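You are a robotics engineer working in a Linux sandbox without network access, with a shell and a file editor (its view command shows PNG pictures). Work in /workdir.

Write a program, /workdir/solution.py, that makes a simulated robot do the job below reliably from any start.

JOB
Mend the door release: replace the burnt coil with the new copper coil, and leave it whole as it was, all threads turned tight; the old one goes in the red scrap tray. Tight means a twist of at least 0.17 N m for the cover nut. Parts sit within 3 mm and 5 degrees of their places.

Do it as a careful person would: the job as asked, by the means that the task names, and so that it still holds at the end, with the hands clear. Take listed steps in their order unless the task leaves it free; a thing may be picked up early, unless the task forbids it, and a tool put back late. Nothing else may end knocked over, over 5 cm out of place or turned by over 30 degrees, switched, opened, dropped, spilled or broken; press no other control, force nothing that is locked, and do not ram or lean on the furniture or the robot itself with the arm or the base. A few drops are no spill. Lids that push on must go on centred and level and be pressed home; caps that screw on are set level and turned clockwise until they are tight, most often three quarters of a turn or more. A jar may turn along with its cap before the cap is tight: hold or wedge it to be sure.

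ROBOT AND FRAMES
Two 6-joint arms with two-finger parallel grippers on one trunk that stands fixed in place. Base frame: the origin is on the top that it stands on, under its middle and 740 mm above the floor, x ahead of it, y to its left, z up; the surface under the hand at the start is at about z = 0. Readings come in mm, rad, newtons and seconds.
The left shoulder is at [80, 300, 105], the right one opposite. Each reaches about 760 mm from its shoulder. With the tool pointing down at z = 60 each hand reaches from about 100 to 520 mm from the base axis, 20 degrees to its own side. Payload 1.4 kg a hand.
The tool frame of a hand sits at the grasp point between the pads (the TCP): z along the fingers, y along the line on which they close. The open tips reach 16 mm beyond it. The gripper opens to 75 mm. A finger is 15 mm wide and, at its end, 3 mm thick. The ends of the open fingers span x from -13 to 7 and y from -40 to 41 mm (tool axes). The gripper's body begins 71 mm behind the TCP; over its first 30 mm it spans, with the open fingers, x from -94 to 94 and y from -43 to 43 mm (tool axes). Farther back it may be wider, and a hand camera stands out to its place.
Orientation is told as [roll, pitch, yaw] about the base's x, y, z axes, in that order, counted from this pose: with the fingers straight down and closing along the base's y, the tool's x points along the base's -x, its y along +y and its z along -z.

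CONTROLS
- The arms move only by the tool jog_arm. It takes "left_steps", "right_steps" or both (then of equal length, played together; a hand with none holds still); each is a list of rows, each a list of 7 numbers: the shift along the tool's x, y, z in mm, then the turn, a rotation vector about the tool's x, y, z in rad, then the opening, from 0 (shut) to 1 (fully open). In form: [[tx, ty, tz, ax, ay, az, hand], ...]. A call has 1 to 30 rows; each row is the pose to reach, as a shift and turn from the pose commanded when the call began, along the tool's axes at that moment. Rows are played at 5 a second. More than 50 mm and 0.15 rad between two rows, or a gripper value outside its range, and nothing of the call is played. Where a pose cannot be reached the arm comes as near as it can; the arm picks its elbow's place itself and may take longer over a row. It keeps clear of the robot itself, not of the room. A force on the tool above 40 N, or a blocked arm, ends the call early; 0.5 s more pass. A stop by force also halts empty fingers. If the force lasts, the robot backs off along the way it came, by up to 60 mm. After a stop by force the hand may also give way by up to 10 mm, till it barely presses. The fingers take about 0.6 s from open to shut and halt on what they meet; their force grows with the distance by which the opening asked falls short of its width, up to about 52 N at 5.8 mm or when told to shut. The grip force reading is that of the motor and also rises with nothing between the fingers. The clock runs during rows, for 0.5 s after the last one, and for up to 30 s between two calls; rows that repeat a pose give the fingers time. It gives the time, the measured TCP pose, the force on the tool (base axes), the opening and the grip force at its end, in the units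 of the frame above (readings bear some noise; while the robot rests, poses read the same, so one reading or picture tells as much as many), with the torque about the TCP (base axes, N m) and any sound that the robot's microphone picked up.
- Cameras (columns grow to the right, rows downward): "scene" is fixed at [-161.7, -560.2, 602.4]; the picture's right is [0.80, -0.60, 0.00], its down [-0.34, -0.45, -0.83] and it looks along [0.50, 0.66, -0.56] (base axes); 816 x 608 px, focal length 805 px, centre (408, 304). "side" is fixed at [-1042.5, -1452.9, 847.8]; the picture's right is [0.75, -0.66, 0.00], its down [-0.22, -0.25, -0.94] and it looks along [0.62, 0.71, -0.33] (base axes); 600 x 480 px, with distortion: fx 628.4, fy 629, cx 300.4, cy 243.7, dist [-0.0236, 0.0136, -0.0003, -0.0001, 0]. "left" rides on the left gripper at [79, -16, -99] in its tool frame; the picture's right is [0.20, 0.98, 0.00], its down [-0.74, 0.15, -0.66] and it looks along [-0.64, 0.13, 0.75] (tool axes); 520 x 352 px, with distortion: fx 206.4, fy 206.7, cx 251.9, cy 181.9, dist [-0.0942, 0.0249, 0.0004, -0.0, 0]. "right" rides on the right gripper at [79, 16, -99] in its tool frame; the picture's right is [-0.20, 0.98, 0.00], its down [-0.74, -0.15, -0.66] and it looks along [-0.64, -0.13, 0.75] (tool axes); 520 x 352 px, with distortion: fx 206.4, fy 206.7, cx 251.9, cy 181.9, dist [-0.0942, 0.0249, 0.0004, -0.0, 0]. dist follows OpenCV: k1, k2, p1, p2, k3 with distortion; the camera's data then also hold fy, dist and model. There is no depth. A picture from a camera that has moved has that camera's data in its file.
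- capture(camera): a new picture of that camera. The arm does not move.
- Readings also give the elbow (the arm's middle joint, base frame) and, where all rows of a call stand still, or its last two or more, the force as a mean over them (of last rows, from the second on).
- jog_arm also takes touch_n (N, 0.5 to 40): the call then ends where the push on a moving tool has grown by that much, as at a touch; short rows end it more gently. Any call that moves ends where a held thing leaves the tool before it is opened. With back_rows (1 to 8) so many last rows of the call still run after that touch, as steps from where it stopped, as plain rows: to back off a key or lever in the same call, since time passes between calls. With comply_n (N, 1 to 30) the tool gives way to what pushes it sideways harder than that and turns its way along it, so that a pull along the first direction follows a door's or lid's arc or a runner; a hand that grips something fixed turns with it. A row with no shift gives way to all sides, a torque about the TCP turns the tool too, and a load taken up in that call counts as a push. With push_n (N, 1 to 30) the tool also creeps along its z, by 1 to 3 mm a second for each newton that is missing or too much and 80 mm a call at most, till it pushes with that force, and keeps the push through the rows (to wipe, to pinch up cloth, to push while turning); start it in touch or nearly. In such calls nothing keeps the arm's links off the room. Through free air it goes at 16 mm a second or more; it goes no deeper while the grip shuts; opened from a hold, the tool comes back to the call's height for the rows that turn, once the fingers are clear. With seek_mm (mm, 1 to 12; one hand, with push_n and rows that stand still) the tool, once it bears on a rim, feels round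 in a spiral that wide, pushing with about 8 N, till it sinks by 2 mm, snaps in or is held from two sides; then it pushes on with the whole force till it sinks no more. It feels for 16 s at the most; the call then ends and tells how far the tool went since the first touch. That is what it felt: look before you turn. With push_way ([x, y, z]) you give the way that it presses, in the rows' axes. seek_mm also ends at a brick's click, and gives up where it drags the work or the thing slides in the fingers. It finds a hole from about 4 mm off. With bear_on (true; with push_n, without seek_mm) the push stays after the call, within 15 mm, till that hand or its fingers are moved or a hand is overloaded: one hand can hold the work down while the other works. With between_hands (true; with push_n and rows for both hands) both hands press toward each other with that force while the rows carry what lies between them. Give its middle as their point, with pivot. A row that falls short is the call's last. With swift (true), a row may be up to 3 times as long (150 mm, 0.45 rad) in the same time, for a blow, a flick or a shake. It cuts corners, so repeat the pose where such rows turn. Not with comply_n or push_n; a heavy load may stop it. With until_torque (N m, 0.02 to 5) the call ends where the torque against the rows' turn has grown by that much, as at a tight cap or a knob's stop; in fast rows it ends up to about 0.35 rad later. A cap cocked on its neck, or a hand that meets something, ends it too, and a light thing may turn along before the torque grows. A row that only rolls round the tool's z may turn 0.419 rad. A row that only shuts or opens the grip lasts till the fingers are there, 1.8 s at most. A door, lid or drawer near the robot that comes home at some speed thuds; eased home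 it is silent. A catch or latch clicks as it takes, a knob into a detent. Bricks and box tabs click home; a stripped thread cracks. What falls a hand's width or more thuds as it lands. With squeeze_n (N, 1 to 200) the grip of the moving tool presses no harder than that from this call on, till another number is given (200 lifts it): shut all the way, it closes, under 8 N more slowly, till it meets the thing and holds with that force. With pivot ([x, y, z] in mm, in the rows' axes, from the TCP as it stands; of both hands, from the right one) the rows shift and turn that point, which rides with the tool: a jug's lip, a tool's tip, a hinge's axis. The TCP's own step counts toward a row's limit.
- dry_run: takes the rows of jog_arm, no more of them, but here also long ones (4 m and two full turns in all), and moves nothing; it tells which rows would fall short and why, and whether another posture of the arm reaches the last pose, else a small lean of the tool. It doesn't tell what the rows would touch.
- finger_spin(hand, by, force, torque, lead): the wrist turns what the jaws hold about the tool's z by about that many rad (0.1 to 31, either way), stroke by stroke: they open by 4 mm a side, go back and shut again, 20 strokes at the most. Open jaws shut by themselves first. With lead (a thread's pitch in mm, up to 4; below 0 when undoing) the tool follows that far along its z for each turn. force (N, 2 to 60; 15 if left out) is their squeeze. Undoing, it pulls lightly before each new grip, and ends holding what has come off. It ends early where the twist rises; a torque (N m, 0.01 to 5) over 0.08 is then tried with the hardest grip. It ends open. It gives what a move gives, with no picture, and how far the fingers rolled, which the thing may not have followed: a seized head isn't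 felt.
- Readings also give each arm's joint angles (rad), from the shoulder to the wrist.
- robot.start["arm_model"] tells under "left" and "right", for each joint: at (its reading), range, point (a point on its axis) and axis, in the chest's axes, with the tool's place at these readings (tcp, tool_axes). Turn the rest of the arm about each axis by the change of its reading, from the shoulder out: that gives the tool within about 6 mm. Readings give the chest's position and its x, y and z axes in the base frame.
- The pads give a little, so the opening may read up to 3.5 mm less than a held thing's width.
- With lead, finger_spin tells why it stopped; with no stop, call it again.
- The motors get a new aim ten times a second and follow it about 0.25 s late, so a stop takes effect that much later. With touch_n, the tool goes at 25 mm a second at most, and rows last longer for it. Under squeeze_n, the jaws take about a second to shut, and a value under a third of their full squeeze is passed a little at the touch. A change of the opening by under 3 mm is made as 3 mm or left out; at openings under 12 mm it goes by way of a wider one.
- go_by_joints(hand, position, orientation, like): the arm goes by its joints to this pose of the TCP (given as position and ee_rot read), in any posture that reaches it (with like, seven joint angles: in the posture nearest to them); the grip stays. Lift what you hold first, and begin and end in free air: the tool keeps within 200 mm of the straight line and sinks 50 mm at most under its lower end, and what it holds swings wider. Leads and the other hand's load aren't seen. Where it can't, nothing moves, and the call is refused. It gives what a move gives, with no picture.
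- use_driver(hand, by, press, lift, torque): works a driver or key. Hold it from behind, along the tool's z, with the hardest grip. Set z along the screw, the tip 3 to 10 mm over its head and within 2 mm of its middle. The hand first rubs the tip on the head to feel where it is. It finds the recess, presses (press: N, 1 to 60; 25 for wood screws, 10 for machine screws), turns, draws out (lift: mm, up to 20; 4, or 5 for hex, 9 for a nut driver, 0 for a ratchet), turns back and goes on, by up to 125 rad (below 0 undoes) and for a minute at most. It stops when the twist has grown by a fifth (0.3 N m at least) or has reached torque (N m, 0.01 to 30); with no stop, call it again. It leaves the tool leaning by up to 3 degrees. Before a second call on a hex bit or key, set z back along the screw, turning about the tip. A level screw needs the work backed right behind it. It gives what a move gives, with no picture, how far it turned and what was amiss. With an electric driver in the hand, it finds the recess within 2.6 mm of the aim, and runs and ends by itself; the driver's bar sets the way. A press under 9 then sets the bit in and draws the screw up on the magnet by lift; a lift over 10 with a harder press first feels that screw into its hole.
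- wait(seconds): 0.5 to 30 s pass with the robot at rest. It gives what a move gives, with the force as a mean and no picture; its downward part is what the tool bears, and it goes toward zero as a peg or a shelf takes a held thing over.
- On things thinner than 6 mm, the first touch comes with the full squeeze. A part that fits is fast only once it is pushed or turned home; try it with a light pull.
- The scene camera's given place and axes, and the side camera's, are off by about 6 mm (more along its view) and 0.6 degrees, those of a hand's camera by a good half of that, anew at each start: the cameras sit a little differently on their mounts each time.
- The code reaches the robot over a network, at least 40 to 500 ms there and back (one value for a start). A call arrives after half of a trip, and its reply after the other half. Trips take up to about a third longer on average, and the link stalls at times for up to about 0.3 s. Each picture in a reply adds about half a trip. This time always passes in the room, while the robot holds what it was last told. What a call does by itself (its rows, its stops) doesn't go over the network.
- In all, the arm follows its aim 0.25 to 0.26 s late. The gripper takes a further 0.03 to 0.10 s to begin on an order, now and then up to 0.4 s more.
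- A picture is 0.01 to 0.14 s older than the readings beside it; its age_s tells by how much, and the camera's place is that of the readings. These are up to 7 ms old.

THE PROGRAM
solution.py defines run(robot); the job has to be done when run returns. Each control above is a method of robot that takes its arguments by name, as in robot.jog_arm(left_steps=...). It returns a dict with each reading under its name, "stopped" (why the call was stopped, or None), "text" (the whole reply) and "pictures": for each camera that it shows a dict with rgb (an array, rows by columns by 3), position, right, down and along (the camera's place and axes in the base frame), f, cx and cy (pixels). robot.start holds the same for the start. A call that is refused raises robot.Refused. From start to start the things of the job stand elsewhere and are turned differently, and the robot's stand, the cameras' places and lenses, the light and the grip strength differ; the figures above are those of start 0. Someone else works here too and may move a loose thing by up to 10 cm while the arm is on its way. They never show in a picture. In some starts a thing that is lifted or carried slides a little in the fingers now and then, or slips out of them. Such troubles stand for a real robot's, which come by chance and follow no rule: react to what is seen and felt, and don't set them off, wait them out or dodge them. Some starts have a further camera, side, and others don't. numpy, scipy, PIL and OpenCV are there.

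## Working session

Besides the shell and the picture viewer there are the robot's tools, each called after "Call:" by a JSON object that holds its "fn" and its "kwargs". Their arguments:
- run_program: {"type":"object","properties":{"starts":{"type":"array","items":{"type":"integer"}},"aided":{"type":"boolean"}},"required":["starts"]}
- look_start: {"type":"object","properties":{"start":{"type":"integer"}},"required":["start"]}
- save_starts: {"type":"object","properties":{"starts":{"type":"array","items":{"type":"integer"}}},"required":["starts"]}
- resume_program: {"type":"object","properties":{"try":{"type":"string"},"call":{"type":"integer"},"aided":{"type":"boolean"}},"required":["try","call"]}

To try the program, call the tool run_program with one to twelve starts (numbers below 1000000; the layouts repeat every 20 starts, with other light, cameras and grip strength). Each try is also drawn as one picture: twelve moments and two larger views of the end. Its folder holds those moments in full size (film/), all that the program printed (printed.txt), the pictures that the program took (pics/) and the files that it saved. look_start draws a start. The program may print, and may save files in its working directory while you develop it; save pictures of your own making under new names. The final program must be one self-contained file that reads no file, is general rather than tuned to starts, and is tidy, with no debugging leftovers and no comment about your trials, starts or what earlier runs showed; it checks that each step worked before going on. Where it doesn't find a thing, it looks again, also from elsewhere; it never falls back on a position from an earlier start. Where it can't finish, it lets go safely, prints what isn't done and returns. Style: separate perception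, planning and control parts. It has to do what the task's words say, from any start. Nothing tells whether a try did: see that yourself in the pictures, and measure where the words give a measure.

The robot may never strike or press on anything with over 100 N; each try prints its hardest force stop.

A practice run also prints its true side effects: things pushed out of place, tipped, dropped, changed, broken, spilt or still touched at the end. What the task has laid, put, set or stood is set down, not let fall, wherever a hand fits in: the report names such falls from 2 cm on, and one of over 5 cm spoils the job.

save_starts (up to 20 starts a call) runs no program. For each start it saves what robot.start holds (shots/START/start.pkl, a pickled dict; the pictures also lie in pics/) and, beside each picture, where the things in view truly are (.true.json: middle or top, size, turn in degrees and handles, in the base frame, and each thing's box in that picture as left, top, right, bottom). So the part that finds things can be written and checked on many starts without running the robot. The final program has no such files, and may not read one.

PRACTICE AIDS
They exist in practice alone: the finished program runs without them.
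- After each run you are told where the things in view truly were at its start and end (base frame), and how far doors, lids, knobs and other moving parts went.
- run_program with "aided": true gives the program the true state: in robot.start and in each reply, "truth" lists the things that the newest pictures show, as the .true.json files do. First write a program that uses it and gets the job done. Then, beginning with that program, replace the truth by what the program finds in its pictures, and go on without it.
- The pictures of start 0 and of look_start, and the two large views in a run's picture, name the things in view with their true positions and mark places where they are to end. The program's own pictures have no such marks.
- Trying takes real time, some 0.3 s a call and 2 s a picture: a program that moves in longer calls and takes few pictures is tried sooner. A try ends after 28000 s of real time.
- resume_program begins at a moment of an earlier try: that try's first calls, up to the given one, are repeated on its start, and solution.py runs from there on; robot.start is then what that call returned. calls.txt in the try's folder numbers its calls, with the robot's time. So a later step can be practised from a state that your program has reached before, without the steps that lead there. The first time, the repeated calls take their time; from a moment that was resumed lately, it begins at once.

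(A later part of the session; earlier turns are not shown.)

```bash
cd /workdir && ls && wc -l src/*.py solution.py && cmp solution.py dev/core027.py && echo same027; diff <(cat dev/core027.py) <(cat dev/core.py) | head -80
```

```text
build.sh
dev
pics
runs
shots
solution.py
src
start0
   124 src/1_geometry.py
   322 src/2_things.py
   559 src/3_perception.py
   368 src/4_planning.py
   182 src/5_control.py
   457 src/6_job.py
  2009 solution.py
  4021 total
same027
1560a1561
> HOVER = 8.0
1815a1817
>         arm.line(raised(target, HOVER) @ inverse(part.pose))
1819c1821
<         """Lowers the held part till it touches at `target`, lets go and sees where it is.
---
>         """Lowers a part that hovers over `target` till it touches, lets go and sees where it is.
1822,1823c1824
<         arm.line(raised(target, 8) @ inverse(part.pose))
<         arm.press(13)
---
>         arm.press(HOVER + 5)
1877a1879,1880
>             self.settle(arm, tray, lambda: raised(tray.pose @ inside, HOVER) @ inverse(part.pose),
>                         lambda: part.centre[None], 2.0)
```

```bash
cd /workdir && cat src/5_control.py
```

```text
# ------------------------------------------------------------------------------------------------
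# Control
# ------------------------------------------------------------------------------------------------

class Arm:
    """One arm: it follows poses on the bench, leading each joint by what its friction holds back."""

    FRICTION = np.array([[6, 22, 18, 19, 17, 15], [-7, -28, -21, -23, -19, -17]]) / 1000
    SPREAD = np.array([0.01, 0.02, 0.02, 0.018, 0.018, 0.035])
    SLACK = 0.4
    LEAST_TRAVEL = np.array([0.012, 0.02, 0.02, 0.02, 0.02, 0.02])

    def __init__(self, robot, side):
        start = robot.start
        self.robot, self.side = robot, side
        self.chain = Chain(start['arm_model'][side], np.array(start['chest position']))
        self._read(start)
        self.command, self.jaws = self.reading, self.opening
        self.lead, self.local_lead, self.approached = self.FRICTION.copy(), None, np.inf
        shot = start['pictures'][side]
        camera = pose(shot['position'],
                      nearest_rotation(np.transpose([shot['right'], shot['down'], shot['along']])))
        self.eye = Eye(self.chain, inverse(self.reading) @ camera, self.q)
        self.held, self.grasp, self.resting = None, 0.0, False

    @property
    def pose(self):
        return self.eye.hand(self.q)

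    @property
    def has_dropped(self):
        return self.held is not None and self.jaws == 0 and self.opening < self.grasp - 3

    @property
    def shoulder(self):
        return transform(inverse(self.eye.bench), self.chain.points[0])

    def azimuth(self, frame):
        offset = frame[:3, 3] - self.shoulder
        return np.arctan2(offset[1], offset[0])

    def solve(self, frame, q=None):
        return self.chain.solve(self.eye.bench @ frame, q, self.eye.offset + self.eye.play)

    def backed(self, frame, distance):
        """A pose drawn back along the fingers, or straight up if they hold a part."""
        return raised(frame, distance) if self.held else frame @ level(z=distance)

    def capture(self):
        return Picture(self.robot.capture(camera=self.side)['pictures'][self.side])

    def follow(self, frames, jaws=None):
        """Moves through hand poses in free air and rests at the last."""
        self._track(self._joint_path(frames), self.lead, 0.2, jaws)

    def line(self, goal):
        self.follow(between(self, self.pose, goal, 10)[1:])

    def work(self, frames, **options):
        """Moves through hand poses while in contact. Returns whether a torque stopped it."""
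        return self._track(self._joint_path(frames), self.lead, 0.0, **options)

    def approach(self, goal, point):
        """Comes down to `goal` with every joint moving; repeated there, it gets more exact.

        `point` is the point of the hand frame that is to be exact if the hand has to lean.
        """
        end = self.solve(goal, self.q)
        miss = transform(goal, point) - transform(self.eye.hand(end), point)
        goal = level(*miss) @ goal
        end = self.solve(goal, end)
        start = self.backed(goal, 15)
        back = self.solve(start, end) - end
        jacobian = self.chain.forward(end)[1]
        offsetting = np.array([1, 0, 0, 0, -np.sign(jacobian[:3, 0] @ jacobian[:3, 4]), 1])
        back = np.sign(back + 0.008 * offsetting) * np.maximum(np.abs(back), self.LEAST_TRAVEL)
        back = np.clip(end + back, *self.chain.limits(self.eye.offset)) - end
        if np.abs(end - self.approached).max() > 0.15:
            self.local_lead = self.lead.copy()
        self.approached = end
        path = self._joint_path(between(self, self.pose, start, 10)[1:-1])
        self._track(path + [end + back * share for share in (1, 1, 0.7, 0.4, 0.15, 0)],
                    self.local_lead, 0.5)

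    def press(self, depth):
        """Goes on straight down from an approach, with the joints' lead as it stands."""
        lead = self.chain.solve(self.command, self.q, slack=self.SLACK) - self.q
        lead = np.clip(lead, self.FRICTION[1] - self.SPREAD, self.FRICTION[0] + self.SPREAD)
        path = self._joint_path(between(self, self.pose, raised(self.pose, -depth), 3)[1:])
        self._play([q + lead for q in path + [path[-1]] * 2], self.jaws)

    def rub(self, centre, radius):
        """Spirals out from a pose and back to it, so that a part that bears on a rim finds its way."""
        radii = np.r_[np.linspace(0.3, 1, 12), np.ones(12), 0.5, 0] * radius
        self.work([level(r * np.cos(0.7 * k), r * np.sin(0.7 * k)) @ centre
                   for k, r in enumerate(radii)])

    def set_jaws(self, opening, squeeze=None):
        """Lets the arm stop pressing, then moves the fingers."""
        options = {} if squeeze is None else {'squeeze_n': squeeze}
        self._play([self.q] * 4, [self.jaws] + [opening] * 3, **options)

    def let_go(self):
        self.held = None
        self.set_jaws(min(self.opening + JAW_ROOM, 75))

    def _joint_path(self, frames):
        path = [self.q]
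        for frame in frames:
            path.append(self.solve(frame, path[-1]))
        return path[1:]

    def _track(self, path, lead, gain, jaws=None, **options):
        """Follows joint readings with a `lead` for each way, which it corrects by the final miss."""
        last, run, commands = self.q.copy(), np.zeros(6), []
        for q in path:
            change = np.where(np.abs(q - last) > 0.002, q - last, 0)
            last, run = last + change, np.where(change * run < 0, 0, run) + change
            commands.append(q + np.select([run > 0, run < 0], lead))
        stopped = self._play(commands + [commands[-1]] * 2, self.jaws if jaws is None else jaws,
                             **options)
        miss = np.clip(path[-1] - self.q, -0.02, 0.02)
        lead += gain * miss * np.array([run > 0.009, run < -0.009])
        np.clip(lead, self.FRICTION - self.SPREAD, self.FRICTION + self.SPREAD, out=lead)
        return stopped

    def _play(self, commands, jaws, **options):
        """Sends joint aims as rows. Returns whether a torque stopped them."""
        steps, last = [], self.chain.solve(self.command, self.q, slack=self.SLACK)
        for q, opening in zip(commands, np.broadcast_to(jaws, len(commands))):
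            steps += [(frame, opening) for frame in self._rows(last, q)]
            last = q
        while steps:
            rows = []
            for frame, opening in steps[:30]:
                motion = untwist(inverse(self.command) @ frame)
                if np.linalg.norm(motion[3:]) > 2.6:
                    break
                rows.append([*(motion * np.tile(TOOL_SIGNS, 2)).tolist(), float(opening) / 75])
            reply = self.robot.jog_arm(**{self.side + '_steps': rows}, **options)
            (self.command, self.jaws), steps = steps[len(rows) - 1], steps[len(rows):]
            self._read(reply)
            if self._interrupted(reply):
                return True
        return False

    def _rows(self, start, end):
        """Hand poses that lead the joints evenly from `start` to `end`, each within a row's limits."""
        for count in itertools.count(1):
            frames = [self.chain.forward(q)[0] for q in np.linspace(start, end, count + 1)]
            motions = [untwist(inverse(a) @ b) for a, b in zip(frames, frames[1:])]
            if (np.linalg.norm(np.reshape(motions, (-1, 2, 3)), axis=2) < (45, 0.147)).all():
                return frames[1:]

    def _interrupted(self, reply):
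        stopped, fell_short = reply['stopped'] or '', 'out of reach' in reply['text']
        if 'commanded pose is now the measured' in stopped:
            self.command = self.reading
        elif stopped or fell_short:
            self._read(self.robot.go_by_joints(
                hand=self.side, position=reply[self.side + '_position'],
                orientation=reply[self.side + '_ee_rot'], like=reply[self.side + '_joint angles']))
            self.command = self._frame(reply)
        if 'torque grew' in stopped:
            return True
        if self.has_dropped:
            raise Setback(f'the {self.held.name} slipped out of the {self.side} hand')
        if stopped or fell_short:
            raise Setback(stopped or f'the {self.side} arm fell short of a pose')
        return False

    def _frame(self, reply):
        roll, pitch, yaw = reply[self.side + '_ee_rot']
        return pose(reply[self.side + '_position'],
                    rotation([0, 0, yaw]) @ rotation([0, pitch, 0]) @ rotation([roll, 0, 0]))

    def _read(self, reply):
        self.reading, self.opening = self._frame(reply), reply[self.side + '_grip_width']
        angles = np.array(reply[self.side + '_joint angles'])[self.chain.joints]
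        self.q = self.chain.solve(self.reading, angles, slack=self.SLACK)
```

```bash
cd /workdir && cat src/6_job.py
```

```text
# ------------------------------------------------------------------------------------------------
# The job
# ------------------------------------------------------------------------------------------------

TIGHT_TORQUE = 0.23
HOVER = 8.0


class Job:
    """The steps of the repair. Each checks its result and can be taken up again after a setback."""

    def __init__(self, robot):
        self.robot, self.world = robot, World()
        self.arms = [Arm(robot, side) for side in ('left', 'right')]
        self.active = None
        self.turns = {nut: 0.0 for nut in self.world.nuts}

    def steps(self):
        world = self.world
        scrap = ('put the burnt coil in the scrap tray', self.scrap, world.burnt)
        return [*((f'find the release from the {arm.side}', self.survey, arm) for arm in self.arms),
                *((f'find the {part.name}', self.find, part) for part in (world.tray, world.coil)),
                *(('take a cover nut off', self.remove_nut, nut) for nut in world.nuts),
                *((f'take the {part.name} off', self.set_aside, part)
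                  for part in (world.cover, world.bar)),
                scrap,
                *((f'fit the {part.name}', self.install, part)
                  for part in (world.coil, world.bar, world.cover)),
                *(('screw a cover nut on tight', self.fasten_nut, nut) for nut in world.nuts),
                ('see that the burnt coil is still in the tray', *scrap[1:])]

    def persist(self, step, subject, attempts=10):
        for attempt in range(attempts):
            try:
                if attempt:
                    self.recover()
                    self.tidy()
                return step(subject)
            except Setback as setback:
                print(f'Trying again: {setback}.')
        raise Unfinished('it went wrong too often')

    def recover(self):
        """Writes off a part that has left the hand, and lifts the hand clear."""
        arm = self.active
        if arm.has_dropped:
            arm.held.lose(arm.pose @ arm.held.pose)
            arm.held = None
        if not arm.held and arm.jaws == 0:
            arm.let_go()
        self.travel(arm, arm.pose)

    def tidy(self):
        """Empties the hands, finds what has gone astray and clears it off the release."""
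        for part in self.world.held():
            self.park(part)
            part.lose(part.pose)
        for part in self.world.parts:
            if part.pose is not None:
                self.find(part)
        for part in self.world.parts:
            if in_the_way(part):
                self.set_aside(part)

    # Moving and looking

    def use(self, arm):
        for other in self.arms:
            if other is not arm and not other.resting:
                self.rest(other)
        self.active, arm.resting = arm, False

    def rest(self, arm):
        self.active = arm
        self.travel(arm, self.own_side(arm, 270, 330, 150), 75)
        arm.resting = True

    @staticmethod
    def own_side(arm, x, y, z):
        """A level pose given in the robot's frame, with y toward the arm's own side."""
        return inverse(arm.eye.bench) @ level(x, y if arm.side == 'left' else -y, z)

    def travel(self, arm, goal, jaws=None):
        jaws = arm.jaws if jaws is None else jaws
        if arm.eye.bench_found:
            route = plan_route(self.world, arm, goal, max(jaws, arm.opening))
        else:
            route = between(arm, arm.pose, goal, 22)[1:]
        arm.follow(route, jaws)

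    def look(self, arm, *wanted):
        """Takes a picture and updates the hand and the things in it. Returns it with their fits.

        A loose part that has moved, or a `wanted` one that is not to be seen, is a setback.
        """
        picture = arm.capture()
        layers = arm.eye.observe(picture, arm.q, arm.opening, self.world)
        if layers is None:
            raise Setback(f'the {arm.side} hand does not make out the bench')
        for part in self.world.standing():
            layer, before = layers[part], part.centre
            least = GOOD_FIT if part in wanted else POOR_FIT * (layer.sought > 20)
            if part.place == 'loose' and layer.found < least * (layer.sought - 5):
                if part in wanted:
                    part.lose(part.pose)
                if tilt(part.pose) < 0.01:
                    self.spot(arm, picture, part, before, 150)
                if part.place == 'unknown' or np.linalg.norm(part.centre - before) > 6:
                    raise Setback(f'the {part.name} is not where it was')
        return picture, layers

    def look_from(self, arm, frame, *wanted):
        self.use(arm)
        self.travel(arm, frame, 75)
        return self.look(arm, *wanted)[0]

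    def survey(self, arm):
        self.use(arm)
        arm.eye.forget_bench()
        for x, y in ((265, 30), (230, 90), (290, -20)):
            self.travel(arm, self.own_side(arm, x, y, 165), 75)
            picture = arm.capture()
            if (arm.eye.calibrate(picture, arm.opening)
                    and arm.eye.find_bench(picture, arm.q, arm.opening, self.world)):
                break
        else:
            raise Unfinished('the release is not to be seen')
        for part in (self.world.tray, self.world.coil):
            if part.place == 'unknown':
                self.spot(arm, picture, part, np.zeros(2), np.inf)
        nearer = arm.shoulder[:2] * max(0, 1 - 380 / np.linalg.norm(arm.shoulder[:2]))
        for yaw in (-0.9, 0.9):
            self.look_from(arm, level(*nearer, 125, arm.azimuth(np.eye(4)) + yaw))

    def view(self, arm, picture, part):
        return arm.eye.view(picture, arm.q, arm.opening, self.world, part)

    def spot(self, arm, picture, part, around, reach):
        """Searches one picture for a part that stands on its foot."""
        sighting = locate_upright(self.view(arm, picture, part), part, search_places(around, reach))
        if sighting and sighting.sure:
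            part.lay(part.same_way_round(sighting.pose), doubt=3)

    def find(self, part):
        """Looks from one place after another for a part whose whereabouts are unknown."""
        if part.place != 'unknown':
            return
        for spot in plan_lookouts(part):
            arm, frame = plan_view(self.arms, (*spot, 135))
            picture = self.look_from(arm, frame)
            if part.pose is None or part is self.world.tray:
                self.spot(arm, picture, part, spot, np.inf)
            else:
                self.seek_fallen(arm, self.view(arm, picture, part), part, spot)
            if part.place != 'unknown':
                return
        raise Unfinished(f'the {part.name} is nowhere to be seen')

    def seek_fallen(self, arm, far, part, spot):
        """Searches a view for a part that may lie in any way, and looks again from either side."""
        terrain, last = Terrain(self.world, arm, part), part.pose
        sighting = locate([far], part, search_places(spot, 150), terrain, [last])
        if not sighting or sighting.quality < POOR_FIT or sighting.evidence < 10:
            return
        part.lay(sighting.pose, sighting.flat, doubt=4)
        views, centre, yaw = [far], part.centre, heading(arm.pose)
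        try:
            for side in (-1, 1):
                arm, closer = plan_view(self.arms, centre + 50 * UP, (yaw + side, yaw + 1.6 * side))
                views.insert(0, self.view(arm, self.look_from(arm, closer), part))
        finally:
            part.lose(last)
        sighting = locate(views, part, search_places(centre, 45), terrain, [sighting.pose])
        if sighting.sure:
            part.lay(part.same_way_round(sighting.pose), sighting.flat)

    def settle(self, arm, part, goal, points, tolerance):
        """Approaches `goal()` till the pictures show the hand's `points` where they belong."""
        for attempt in range(8):
            arm.approach(goal(), points().mean(0))
            self.look(arm, part)
            miss = transform(arm.pose, points()) - transform(goal(), points())
            if (np.linalg.norm(miss[:, :2], axis=1).max() < tolerance + 0.22 * attempt
                    and abs(miss[:, 2].mean()) < 2.2 + 0.2 * attempt):
                return
            if attempt and miss[:, 2].mean() > 8:
                break
        raise Setback(f'the {arm.side} hand does not settle at the {part.name}')

    # Taking and placing

    def pick(self, part, arm, grip, opening):
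        has_room = crowding(self.world, arm, part, part.pose @ grip, opening) < HEMMED_IN
        if part.place == 'loose' and part.drags + 3 * has_room <= len(part.failed_grips):
            self.drag(part)
            raise Setback(f'the {part.name} had to be drawn clear')
        self.use(arm)
        self.travel(arm, part.pose @ grip, opening)
        self.look(arm, part)
        pads = np.array([[-20.0, 0, 0], [20.0, 0, 0]])
        part.failed_grips.append((arm, part.pose @ grip))
        self.settle(arm, part, lambda: part.pose @ grip, lambda: pads, 2.0)
        self.shut(arm, part)
        part.failed_grips, part.drags = [], 0
        self.take_over(arm, part, inverse(arm.pose) @ part.pose)
        self.travel(arm, arm.pose)
        self.look(arm)

    def drag(self, part):
        """Presses the shut fingertips on a part and draws it to where they have more room."""
        arm, hand, way = plan_drag(self.world, self.arms, part)
        part.drags += 1
        self.use(arm)
        self.travel(arm, hand, 0)
        self.settle(arm, part, lambda: raised(hand, 4), lambda: np.zeros((1, 3)), 2.0)
        arm.press(10)
        part.lose(level(*DRAG * way) @ part.pose)
        arm.work([level(*way * run - 6 * UP) @ hand for run in spaced(0, DRAG + 4, 4)])
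        arm.line(raised(arm.pose, 15))

    @staticmethod
    def shut(arm, part):
        arm.set_jaws(0, part.squeeze)
        arm.grasp = arm.opening
        if not -4 < arm.opening - part.width(inverse(part.pose) @ arm.pose) < 3:
            if part.place == 'loose':
                part.lose(part.pose)
            raise Setback(f'the jaws do not have the {part.name} squarely')

    @staticmethod
    def take_over(arm, part, frame):
        """Notes a part as held at about `frame`; the jaws have centred and squared it."""
        frame = part.squared(frame)
        part.believe('held', frame, in_axes(frame, variance(1.5, 0.4, 0.8, 0.012, 0.02, 0.012)),
                     in_axes(frame, variance(0.3, 0.05, 0.2, 0.002, 0.005, 0.002)), arm)
        arm.held = part

    def fetch(self, part, targets, arms=None):
        """Gets a part into a hand that can take it to one of `targets()`, setting it down on the way
        to right it or to change hands if need be. Returns that arm and the best target."""
        arms = arms or self.arms
        for _ in range(9):
            self.find(part)
            cost, *choice = plan_pick(self.world, arms, part, targets())
            if cost > MOST_STRAIN:
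                _, *choice = plan_pick(self.world, self.arms, part)
            self.pick(part, *choice)
            arm = part.holder
            cost, target = min(((grip_strain(self.world, arm, part, target, inverse(part.pose)), target)
                                for target in targets()), key=lambda option: option[0])
            if arm in arms and cost < MOST_STRAIN and well_held(part):
                return arm, target
            handing_over = well_held(part) and cost >= MOST_STRAIN
            self.park(part, [other for other in arms if other is not arm or not handing_over])
        raise Unfinished(f'neither hand can take the {part.name} to its place')

    def park(self, part, takers=()):
        arm = part.holder
        target = plan_parking(self.world, arm, part, takers)
        self.travel(arm, target @ inverse(part.pose))
        self.look(arm)
        arm.line(raised(target, HOVER) @ inverse(part.pose))
        self.put_down(arm, part, target)

    def put_down(self, arm, part, target):
        """Lowers a part that hovers over `target` till it touches, lets go and sees where it is.

        If the target is tilted, the part tips over on to its next face."""
        arm.press(HOVER + 5)
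        self.look(arm)
        frame, flat = arm.pose @ part.pose, tilt(target) < 0.1
        part.lay(part.resting(frame, target[2, 3]) if flat else frame, flat)
        arm.let_go()
        self.travel(arm, arm.pose)
        if flat:
            self.look(arm, part)
        else:
            part.lose(part.pose)
            self.find(part)

    def insert(self, arm, part, target):
        """Brings the held part over its seat and pushes till it has passed the studs' ends or the
        pocket's rim, feeling about if it does not."""
        reach = min(part.extent[0] / 2, STUD_Y) * (not part.is_round)
        keys = np.array([[-reach, 0, 0], [reach, 0, 0]]) + [0, 0, 38.0 * (part is self.world.cover)]
        self.travel(arm, raised(target, part.hover) @ inverse(part.pose))
        self.look(arm)
        for radius in (2.2, 3.0, 3.0, 4.0):
            if not well_held(part):
                raise Setback(f'the {part.name} has slid in the fingers')
            self.settle(arm, part, lambda: raised(target, part.hover) @ inverse(part.pose),
                        lambda: transform(part.pose, keys), 0.9)
            arm.press(self.height(arm, part) - part.catch + 7)
            self.look(arm)
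            if self.height(arm, part) > part.catch - 2:
                arm.rub(raised(target, part.catch - 5) @ inverse(part.pose), radius)
                self.look(arm)
            if self.height(arm, part) < part.catch - 2:
                return
        raise Setback(f'the {part.name} does not go in')

    @staticmethod
    def height(arm, part):
        """How far above its seat the held part is."""
        return (arm.pose @ part.pose)[2, 3] - part.seat[2, 3]

    # Steps

    def set_aside(self, part):
        if part.place == 'mounted' or in_the_way(part):
            self.pick(part, *plan_pick(self.world, self.arms, part)[1:])
            self.park(part)

    def scrap(self, part):
        tray = self.world.tray
        if self.world.in_tray(part):
            self.look_from(*plan_view(self.arms, tray.centre + [0, 0, 60]), tray, part)
        else:
            arm, target = self.fetch(part, lambda: [tray.pose @ level(z=TRAY_FLOOR, yaw=yaw)
                                                    for yaw in np.arange(4) * np.pi / 2])
            inside = inverse(tray.pose) @ target
            self.travel(arm, target @ inverse(part.pose))
            self.look(arm, tray)
            self.settle(arm, tray, lambda: raised(tray.pose @ inside, HOVER) @ inverse(part.pose),
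                        lambda: part.centre[None], 2.0)
            self.put_down(arm, part, tray.pose @ inside)
        if not self.world.in_tray(part):
            raise Setback('the burnt coil is not in the tray')

    def install(self, part):
        arm, target = self.fetch(part, lambda: [part.seat @ level(yaw=turn) for turn in part.turns])
        self.insert(arm, part, target)
        for extra in (5, 10, 16):
            arm.press(self.height(arm, part) + extra)
            self.look(arm)
            if self.height(arm, part) < 2:
                break
        least = SURE_FIT if self.height(arm, part) < 3 else 0.7
        part.mount()
        arm.let_go()
        self.travel(arm, arm.pose)
        if self.look(arm)[1][part].quality < least:
            part.lose(part.pose)
            raise Setback(f'the {part.name} is not down on its seat')

    # Nuts

    def grip_nut(self, arm, nut, yaw):
        """Turns the open hand back round a nut on its stud, centres it there and shuts it."""
        def goal():
            return level(*nut.pose[:3, 3] + [0, 0, nut.grip], yaw)

        if np.linalg.norm(arm.pose[:3, 3] - goal()[:3, 3]) > 10:
            self.travel(arm, goal(), nut.extent[1] + JAW_ROOM)
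        else:
            arm.line(goal())
        self.look(arm)
        if (np.abs(arm.pose[:3, 3] - goal()[:3, 3]) > 2.5).any():
            self.settle(arm, nut, goal, lambda: np.zeros((1, 3)), 2.5)
        self.shut(arm, nut)

    def turn_nut(self, arm, nut, angle, step=0.12, sink=0.0, **options):
        """Turns the gripped nut, anticlockwise if positive. Returns whether a torque stopped it."""
        start, count = arm.pose, int(abs(angle) / step) + 1
        stopped = arm.work([level(*nut.pose[:2, 3], start[2, 3] - sink + PITCH * turn / (2 * np.pi),
                                  heading(start) + turn)
                            for turn in np.linspace(0, angle, count + 1)[1:]], **options)
        turned = (angle + wrap(heading(arm.pose) - heading(start) - angle)) / (2 * np.pi)
        self.turns[nut] += turned
        nut.pose = raised(nut.pose, PITCH * turned)
        return stopped

    @staticmethod
    def comes_away(arm):
        """Pulls lightly on the gripped nut. Returns whether it is off its thread."""
        start = arm.pose
        arm.work([raised(start, 4.5), raised(start, 9)])
        return arm.pose[2, 3] - start[2, 3] > 5

    def remove_nut(self, nut):
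        if nut.place != 'mounted':
            return
        arm, low, high = plan_turning(self.arms, nut)
        self.use(arm)
        while self.turns[nut] < 14:
            self.grip_nut(arm, nut, low)
            in_hand = level(z=(inverse(arm.pose) @ nut.pose)[2, 3])
            self.turn_nut(arm, nut, high - low)
            if self.turns[nut] > 4 and self.comes_away(arm):
                self.take_over(arm, nut, in_hand)
                self.park(nut)
                return
            arm.let_go()
        raise Unfinished('a cover nut does not come off')

    def start_nut(self, arm, nut, low):
        """Sets a nut on its stud and turns it till its thread holds."""
        arm, target = self.fetch(nut, lambda: [nut.seat @ level(yaw=turn) for turn in nut.turns], [arm])
        self.insert(arm, nut, target)
        in_hand, before = nut.pose, self.turns[nut]
        nut.mount(self.height(arm, nut))
        arm.held = None
        self.turn_nut(arm, nut, -((heading(arm.pose) - low) % (2 * np.pi)), sink=4)
        if self.comes_away(arm):
            self.turns[nut] = before
            self.take_over(arm, nut, in_hand)
            raise Setback('the nut has not caught its thread')
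        arm.let_go()

    def fasten_nut(self, nut):
        arm, low, high = plan_turning(self.arms, nut)
        if nut.place != 'mounted':
            self.start_nut(arm, nut, low)
        self.use(arm)
        stops = 0
        while stops < 2:
            if self.turns[nut] < -4:
                raise Unfinished('a cover nut does not get tight')
            free_run = 2 * np.pi * (self.turns[nut] - 0.8)
            span = min(high - low, max(free_run, 1.3))
            self.grip_nut(arm, nut, high)
            stopped = self.turn_nut(arm, nut, -span, 0.12 if free_run > 1.3 else 0.05,
                                    until_torque=TIGHT_TORQUE)
            arm.let_go()
            stops = stops + 1 if stopped else 0
        self.travel(arm, arm.pose)
        self.look(arm)
        if nut.pose[2, 3] > nut.seat[2, 3] + 3 and self.turns[nut] > 2:
            self.remove_nut(nut)
            raise Setback('a cover nut has jammed above the cover')

    def withdraw(self):
        """Sets down what a hand still holds and takes both hands away."""
        for arm in self.arms:
            for _ in range(3):
                try:
                    if not arm.resting:
                        self.active = arm
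                        self.recover()
                        if arm.held:
                            self.park(arm.held)
                        self.rest(arm)
                except (Setback, Unfinished, self.robot.Refused) as trouble:
                    print(f'While withdrawing: {trouble}.')


def run(robot):
    job = Job(robot)
    steps = job.steps()
    for number, (name, step, subject) in enumerate(steps):
        try:
            job.persist(step, subject)
        except (Unfinished, robot.Refused) as trouble:
            print(f'Stopped: {trouble}. Not done: ' + '; '.join(left[0] for left in steps[number:]))
            break
        print(f'Done: {name}.')
    job.withdraw()
```

```bash
cd /workdir && cat src/4_planning.py
```

```text
# ------------------------------------------------------------------------------------------------
# Planning
# ------------------------------------------------------------------------------------------------

JAW_ROOM, TIGHT_JAW_ROOM = 21.0, 10.0
MOST_STRAIN, HEMMED_IN, DRAG = 5.0, 9.0, 30.0
WORK_ZONE = (level(y=-30), np.array([36.0, 94.0]))
LOOKOUTS = ((-30, 220), (70, 220), (-30, 0), (70, 0), (-30, -220), (70, -220))
LEAFLET_FOOT, LEAFLET_SLOPE = BOARD_X[1] + 10, 2.0
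ROBOT_FEET = ((0, 0, 50), (60, 300, 45), (60, -300, 45))


class Chain:
    """The kinematics of one arm, from the robot's frame to the hand frame."""

    MARGIN, LEAST_ELBOW = 0.03, 0.55

    def __init__(self, model, chest):
        self.joints = [i for i, (low, high) in enumerate(model['range']) if high > low]
        self.home, limits, points, axes = (np.array(model[key], float)[self.joints]
                                           for key in ('at', 'range', 'point', 'axis'))
        self.low, self.high = limits[:, 0] + self.MARGIN, limits[:, 1] - self.MARGIN
        self.low[2] = self.LEAST_ELBOW
        self.points, self.axes = points + chest, axes / np.linalg.norm(axes, axis=1)[:, None]
        self.end = pose(np.add(model['tcp'], chest),
                        nearest_rotation(np.transpose(model['tool_axes']) * TOOL_SIGNS))

    def forward(self, q):
        """The hand's pose and its Jacobian."""
        turned, shifted, axes, points = np.eye(3), np.zeros(3), [], []
        for axis, point, angle in zip(self.axes, self.points, q - self.home):
            axes.append(turned @ axis)
            points.append(turned @ point + shifted)
            turned = turned @ rotation(axis * angle)
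            shifted = points[-1] - turned @ point
        hand = pose(shifted, turned) @ self.end
        return hand, np.vstack([np.cross(axes, hand[:3, 3] - points).T, np.transpose(axes)])

    def azimuth(self, position):
        return np.arctan2(position[1] - self.points[0, 1], position[0] - self.points[0, 0])

    def limits(self, offset):
        """The range of readings within which joints that are off by `offset` stay free."""
        return self.low - np.minimum(offset, 0), self.high - np.maximum(offset, 0)

    def solve(self, goal, q=None, offset=0.0, slack=0.0):
        """Joint readings for a pose. At a joint's end the hand keeps its position and leans."""
        if q is None:
            q, azimuth = self.home.copy(), self.azimuth(goal[:3, 3])
            q[0], q[5] = self.axes[0, 2] * azimuth, self.axes[5, 2] * wrap(heading(goal) - azimuth)
        low, high = self.limits(offset) + np.array([[-slack], [slack]])
        scale = np.repeat([1.0, 10.0], 3)
        q = np.clip(q, low, high)
        for _ in range(30):
            hand, jacobian = self.forward(q + offset)
            error = scale * np.r_[goal[:3, 3] - hand[:3, 3],
                                  rotation_vector(goal[:3, :3] @ hand[:3, :3].T)]
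            free = np.ones(6, bool)
            while True:
                step = np.linalg.lstsq(jacobian * scale[:, None] * free, error, 1e-9)[0]
                blocked = free & (((q >= high) & (step > 0)) | ((q <= low) & (step < 0)))
                if not blocked.any():
                    break
                free &= ~blocked
            size = np.abs(step).max()
            q = np.clip(q + step * min(1, 0.3 / (size + 1e-12)), low, high)
            if size < 1e-4:
                break
        return q


def envelope(opening, held=None):
    """Points on the underside of a hand and of the part that it holds, in the hand frame."""
    points = [np.c_[grid(spaced(-110, 94, 25), spaced(-50, 50, 25)), np.full(50, 71.0)]]
    for height in spaced(0, 80, 8):
        xs, outer = spaced(-7, 6 + height, 9), opening / 2 + 3 + 0.3 * height
        section = grid(xs, (-outer, -opening / 2, opening / 2, outer))
        points.append(np.c_[section, np.full(len(section), height - 16)])
    if held is not None:
        points.append(transform(held.pose, held.outline))
    return np.vstack(points)


class Terrain:
    """The heights of all that a hand has to keep above."""

    def __init__(self, world, arm, *besides):
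        shapes = [(np.eye(4), [solid.corners for solid in world.bench])]
        for part in world.standing(*besides) + world.astray(*besides):
            into = inverse(level(*part.pose[:2, 3], 0, heading(part.pose)))
            shapes.append((into, [transform(into @ part.pose, solid.corners) for solid in part.solids]))
        self.blocks = [(into, np.array([corners.min(0) for corners in bodies]),
                        np.array([corners.max(0) for corners in bodies])) for into, bodies in shapes]
        feet = np.array(ROBOT_FEET, float)
        self.blocks.append((arm.eye.bench, feet - feet[:, 2:],
                            np.c_[feet[:, :2] + feet[:, 2:], np.full(len(feet), 130)]))

    def tops(self, points, aside):
        """For each point, the height of every block that comes within `aside` of it, else -inf."""
        columns = []
        for into, low, high in self.blocks:
            local = transform(into, points)[:, None, :2]
            over = ((local > low[:, :2] - aside) & (local < high[:, :2] + aside)).all(2)
            columns.append(np.where(over, high[:, 2], -np.inf))
        return np.hstack(columns)

    def perches(self, places):
        """The places above these at which something could lie on top of something else."""
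        return [[*place[:2], height] for place, tops in zip(places, self.tops(places, 25))
                for height in np.unique(12 * np.round((tops - 8) / 12) + 8)
                if BOARD_TOP < height < STUD_TOP]

    def intrusion(self, points, aside, above):
        """How far the points have to rise to keep these gaps to everything."""
        leaflet = (points[:, 0] + aside - LEAFLET_FOOT) * LEAFLET_SLOPE
        return (np.maximum(self.tops(points, aside).max(1) + above, leaflet) - points[:, 2]).max()


def between(arm, start, goal, step):
    """Hand poses on a straight line, turning the way round that the wrist can."""
    ends = []
    for frame in (start, goal):
        yaw = heading(frame)
        lean = rotation_vector(rotation([0, 0, -yaw]) @ frame[:3, :3])
        ends.append(np.r_[frame[:3, 3], lean, wrap(yaw - arm.azimuth(frame))])
    change = ends[1] - ends[0]
    count = int(max(np.linalg.norm(change[:3]) / step, np.linalg.norm(change[3:]) / 0.125,
                    abs(wrap(heading(goal) - heading(start))) / 0.125)) + 1
    frames = []
    for values in np.linspace(*ends, count + 1):
        yaw = arm.azimuth(level(*values[:3])) + values[6]
        frames.append(pose(values[:3], rotation([0, 0, yaw]) @ rotation(values[3:6])))
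    return frames


def plan_route(world, arm, goal, opening):
    """Poses that draw the hand clear and take it, no higher than needed, to just short of `goal`."""
    terrain, points = Terrain(world, arm), envelope(opening, arm.held)

    def shortfall(frame):
        return max(0, terrain.intrusion(transform(frame, points), 13, 14))

    start, goal = (arm.backed(frame, min(shortfall(frame), 45)) for frame in (arm.pose, goal))
    frames = between(arm, start, goal, 22)
    heights = np.array([frame[2, 3] for frame in frames])
    needed = heights + [shortfall(frame) for frame in frames]
    apart = np.abs(np.subtract.outer(*[np.arange(len(frames))] * 2))
    floor = (needed - 18 * np.maximum(apart - 1, 0)).max(1)
    floor[[0, -1]] = np.maximum(needed[[0, -1]], floor[[0, -1]] - 12)
    frames = [raised(frame, height) for frame, height in zip(frames, floor - heights)]
    return between(arm, arm.pose, start, 10)[1:] + between(arm, start, frames[0], 10)[1:] + frames


def strain(arm, frame):
    """How awkward a pose is for an arm: about the degrees and mm by which it falls short."""
    q = arm.solve(frame)
    error = untwist(inverse(frame) @ arm.eye.hand(q))
    low, high = arm.chain.limits(arm.eye.offset)
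    near_end = np.maximum(0, 1 - np.minimum(q - low, high - q) / [0.1, 0.1, 0.3, 0.15, 0.1, 0.1])
    return (np.linalg.norm(error[:3]) + np.degrees(np.linalg.norm(error[3:]))
            + near_end @ [1, 1, 3, 0.5, 1, 4] + 0.1 * abs(q[5]))


def grips(part):
    """The hand poses, in its own frame, in which a part has to be held to be fitted."""
    return [level(z=part.grip, yaw=yaw)
            for yaw in np.arange(0, 2 * np.pi - 0.01, np.pi / (6 if part.is_round else 1))]


def rescue_grips(part, frame):
    """The hand poses, in its own frame, in which a part can be taken up however it lies."""
    up = frame[2, :3]
    if part.is_round:
        angles = np.arctan2(up[1], up[0]) + np.arange(6) * np.pi / 6
        axes = np.c_[np.cos(angles), np.sin(angles), np.zeros(6)]
    else:
        axes = np.eye(3)[part.extent < 60]
    frames = []
    for y, share in itertools.product([*axes, *-axes], (0, -0.5, 0.5, -1, 1)):
        if abs(y @ up) < 0.72:
            z = rotation(share * part.lean * y) @ (up - (y @ up) * y) / np.sqrt(1 - (y @ up) ** 2)
            frames.append(pose(part.middle + 13 * z, np.c_[np.cross(y, z), y, z]))
    return frames


def righting(part, held):
    """How to lean a hand that holds a part at this pose, to leave it as near upright as it can stay.

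    Returns the lean, and a cost for what is then left to do and for how far the part tips.
    """
    options = []
    for face in part.faces(held[2, :3]):
        turn = aligning(held[:3, :3] @ face, UP)
        needed = np.linalg.norm(turn) + 1e-9
        lean = min(needed, part.lean + 0.28 * abs(turn[0]) / needed)
        scant = rotation(turn * max(lean - 0.2, 0) / needed) @ held[:3, :3]
        if np.allclose(part.falls_to(scant[2]), face, atol=0.1):
            options.append((pose(np.zeros(3), rotation(turn * lean / needed)),
                            8 * np.arccos(face[2]) + 4 * (needed - lean)))
    return min(options, key=lambda option: option[1])


def grip_choices(part, frame):
    """The grips on a part that lies at `frame`, each with a cost if it cannot be fitted from it."""
    choices = [(grip, 0.0) for grip in grips(part) if tilt(frame) < 0.6]
    if part.place != 'mounted':
        choices += [(grip, MOST_STRAIN + 1 + tilt(grip) + tilt(frame @ grip)
                     + righting(part, inverse(grip))[1]) for grip in rescue_grips(part, frame)]
    return sorted(choices, key=lambda choice: choice[1])


def well_held(part):
    return (tilt(part.pose) < 0.07 and abs(part.pose[1, 1]) > 0.9 and abs(part.pose[0, 3]) < 7
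            and abs(part.pose[2, 3] + part.grip) < 5)


def overlaps(points, frame, half):
    return (np.abs(transform(inverse(frame), points)[:, :2]) < half).all(1).any()


def in_the_way(part):
    """Whether a part lies on the release or hard by it."""
    return (part.place == 'loose' and part.seat is not None
            and overlaps(transform(part.pose, part.outline), WORK_ZONE[0], WORK_ZONE[1] + 15))


def crowding(world, arm, part, hand, opening):
    """A cost for the fingers' lack of room at a part; over HEMMED_IN, they would meet something."""
    terrain, points = Terrain(world, arm, part), transform(hand, envelope(opening))
    intrusions = np.array([terrain.intrusion(points, aside, 1.0) for aside in (10, 4, 0, -3)])
    return np.clip(intrusions / 3, 0, 1) @ [1, 2, 12, 20]


def grip_strain(world, arm, part, frame, grip, room=JAW_ROOM):
    """The strain of holding a part that lies at `frame`, more if the fingers lack room."""
    hand = frame @ grip
    cost = strain(arm, hand)
    if (part.seat is not None and np.linalg.norm(frame[:3, 3] - part.seat[:3, 3]) < 8
            and tilt(hand) < 0.2):
        return cost + 0.3 * strain(arm, raised(hand, part.hover + 10))
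    return cost + crowding(world, arm, part, hand, min(part.width(grip) + room, 75))


def plan_pick(world, arms, part, targets=()):
    """The best (strain, arm, grip, opening) for taking a part, on to one of `targets` if given."""
    best = (np.inf,)
    for (grip, extra), arm, room in itertools.product(grip_choices(part, part.pose), arms,
                                                      (JAW_ROOM, TIGHT_JAW_ROOM)):
        cost = extra + 0.4 * arm.resting + 3.5 * (room < JAW_ROOM)
        if cost < best[0]:
            cost += grip_strain(world, arm, part, part.pose, grip, room)
            cost += 3 * sum(np.allclose(hand[:3, :3], (part.pose @ grip)[:3, :3], atol=0.3)
                            for other, hand in part.failed_grips if other is arm)
            if targets and not extra:
                kept = level(z=part.grip) if part.is_round else grip
                cost += min(grip_strain(world, arm, part, target, kept) for target in targets)
            if cost < best[0]:
                best = cost, arm, grip, min(part.width(grip) + room, 75)
    return best


def retaking_strain(world, takers, part, frame):
    """By how much the best grip on a part that lies at `frame` is worse than it could be."""
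    choices, best = grip_choices(part, frame), np.inf
    for (grip, extra), arm in itertools.product(choices, takers):
        if extra < best:
            best = min(best, extra + grip_strain(world, arm, part, frame, grip))
    return best - choices[0][1]


def plan_parking(world, arm, part, takers=()):
    """A free place on the board near the hand for the held part, which `takers` can reach too."""
    here, grip = transform(arm.pose, part.centre)[:2], inverse(part.pose)
    lying = level(yaw=heading(arm.pose)) @ righting(part, part.pose)[0] @ part.pose
    lying = part.lowered(level(*-transform(lying, part.middle)) @ lying, BOARD_TOP)
    fallen = part.resting(lying, BOARD_TOP)
    board = np.transpose([BOARD_X, BOARD_Y]) + [[8], [-8]]
    others = [(level(*other.centre, heading(other.pose)),
               (other.extent[:2] if tilt(other.pose) < 0.3 else other.extent.max()) / 2
               + 26 * (other is world.coil))
              for other in world.standing() if other.place == 'loose']
    squaring = wrap(np.arange(4) * np.pi / 2 - np.arctan2(lying[1, 0], lying[0, 0]))
    turns = np.r_[np.arange(-3, 5) * np.pi / 4, squaring[np.abs(np.sin(4 * squaring)) > 0.2]]
    choices = [(np.linalg.norm(spot - here) / 120 + abs(turn) + 6 * (gap < 22), spot, turn, gap)
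               for spot in grid(spaced(*BOARD_X, 12), spaced(*BOARD_Y, 12))
               for turn in turns for gap in (22, 8)]
    best, tried = (np.inf, None), set()
    for cost, spot, turn, gap in sorted(choices, key=lambda choice: choice[0]):
        if cost > best[0]:
            break
        placing, cell = level(*spot, 0, turn), (turn, *spot // (24 + 48 * (len(tried) > 300)))
        points = transform(placing @ lying, part.outline)
        if (cell in tried or ((points[:, :2] < board[0]) | (points[:, :2] > board[1])).any()
                or overlaps(points, WORK_ZONE[0], WORK_ZONE[1] + 22)
                or any(overlaps(points, zone, half + gap) for zone, half in others)):
            continue
        tried.add(cell)
        cost += grip_strain(world, arm, part, placing @ lying, grip)
        if takers and cost < best[0]:
            cost += retaking_strain(world, takers, part, placing @ fallen)
        best = min(best, (cost, placing @ lying), key=lambda option: option[0])
    if best[1] is None:
        raise Unfinished(f'there is no room to put the {part.name} down')
    return best[1]


def plan_drag(world, arms, part):
    """An arm, its pose with the shut fingertips on top of a part, and the way to draw that clear."""
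    terrain, points = Terrain(world, arms[0], part), transform(part.pose, part.outline)

    def hindrance(way):
        end = part.centre + DRAG * way
        off_board = not (BOARD_X[0] < end[0] < BOARD_X[1] and BOARD_Y[0] < end[1] < BOARD_Y[1])
        blocked = sum((terrain.tops(points + run * way, aside).max(1) > points[:, 2] + 1).mean()
                      for run in np.linspace(10, DRAG, 3) for aside in (0, 8, 16))
        return blocked + off_board + np.linalg.norm(end[:2] - [-60, part.centre[1]]) / 1000

    way = min((rotation([0, 0, yaw])[:, 0] for yaw in np.arange(12) * np.pi / 6), key=hindrance)
    top = part.centre + UP * (part.extent / 2 / (np.abs(part.pose[2, :3]) + 1e-9)).min()
    options = [(arm, level(*top - UP * FINGER[0, 0], yaw))
               for arm in arms for yaw in np.arange(12) * np.pi / 6]
    arm, hand = min(options, key=lambda option: strain(*option) + crowding(world, option[0], part,
                                                                           option[1], 0))
    return arm, hand, way


def plan_turning(arms, nut):
    """The arm that can turn a nut farthest in one stroke, with the stroke's lowest and highest yaw."""
    options = []
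    for arm in arms:
        position = nut.seat[:3, 3] + [0, 0, nut.grip + 6]
        yaws = arm.azimuth(level(*position)) + np.arange(-2.1, 2.11, 0.05)
        costs = np.array([strain(arm, level(*position, yaw)) for yaw in yaws])
        low = high = costs.argmin()
        limit = costs.min() + 1.5
        while low > 0 and costs[low - 1] < limit:
            low -= 1
        while high < len(yaws) - 1 and costs[high + 1] < limit:
            high += 1
        cost = costs[low:high + 1].mean() - (yaws[high] - yaws[low]) + 0.2 * arm.resting
        options.append((cost, arm, yaws[low], yaws[high]))
    return min(options, key=lambda option: option[0])[1:]


def plan_lookouts(part):
    """The spots above which to look for a part, nearest to where it was last seen first."""
    if part.pose is None:
        return np.array(LOOKOUTS, float)
    last = part.centre[:2]
    return [last, *sorted(np.array(LOOKOUTS, float), key=lambda spot: np.linalg.norm(spot - last))]


def plan_view(arms, point, yaws=(0, -0.8, 0.8, -1.6, 1.6)):
    """An arm and a hand pose at `point` from which its camera looks down on the bench below."""
    options = [(arm, level(*point, yaw)) for arm in arms for yaw in yaws]
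    return min(options, key=lambda option: strain(*option) + 3 * abs(heading(option[1]))
               + 0.03 * np.linalg.norm(option[0].shoulder[:2] - point[:2]))


def search_places(around, reach):
    """A grid of places near a spot, on the board and on the mat."""
    spots = grid(np.arange(BOARD_X[0] - 62, BOARD_X[1] + 30, 42),
                 np.arange(BOARD_Y[0] - 20, BOARD_Y[1] + 60, 42))
    spots = spots[np.linalg.norm(spots - around[:2], axis=1) < reach]
    on_board = ((spots > (BOARD_X[0], BOARD_Y[0])) & (spots < (BOARD_X[1], BOARD_Y[1]))).all(1)
    return np.c_[spots, np.where(on_board, BOARD_TOP, 0.0)]
```

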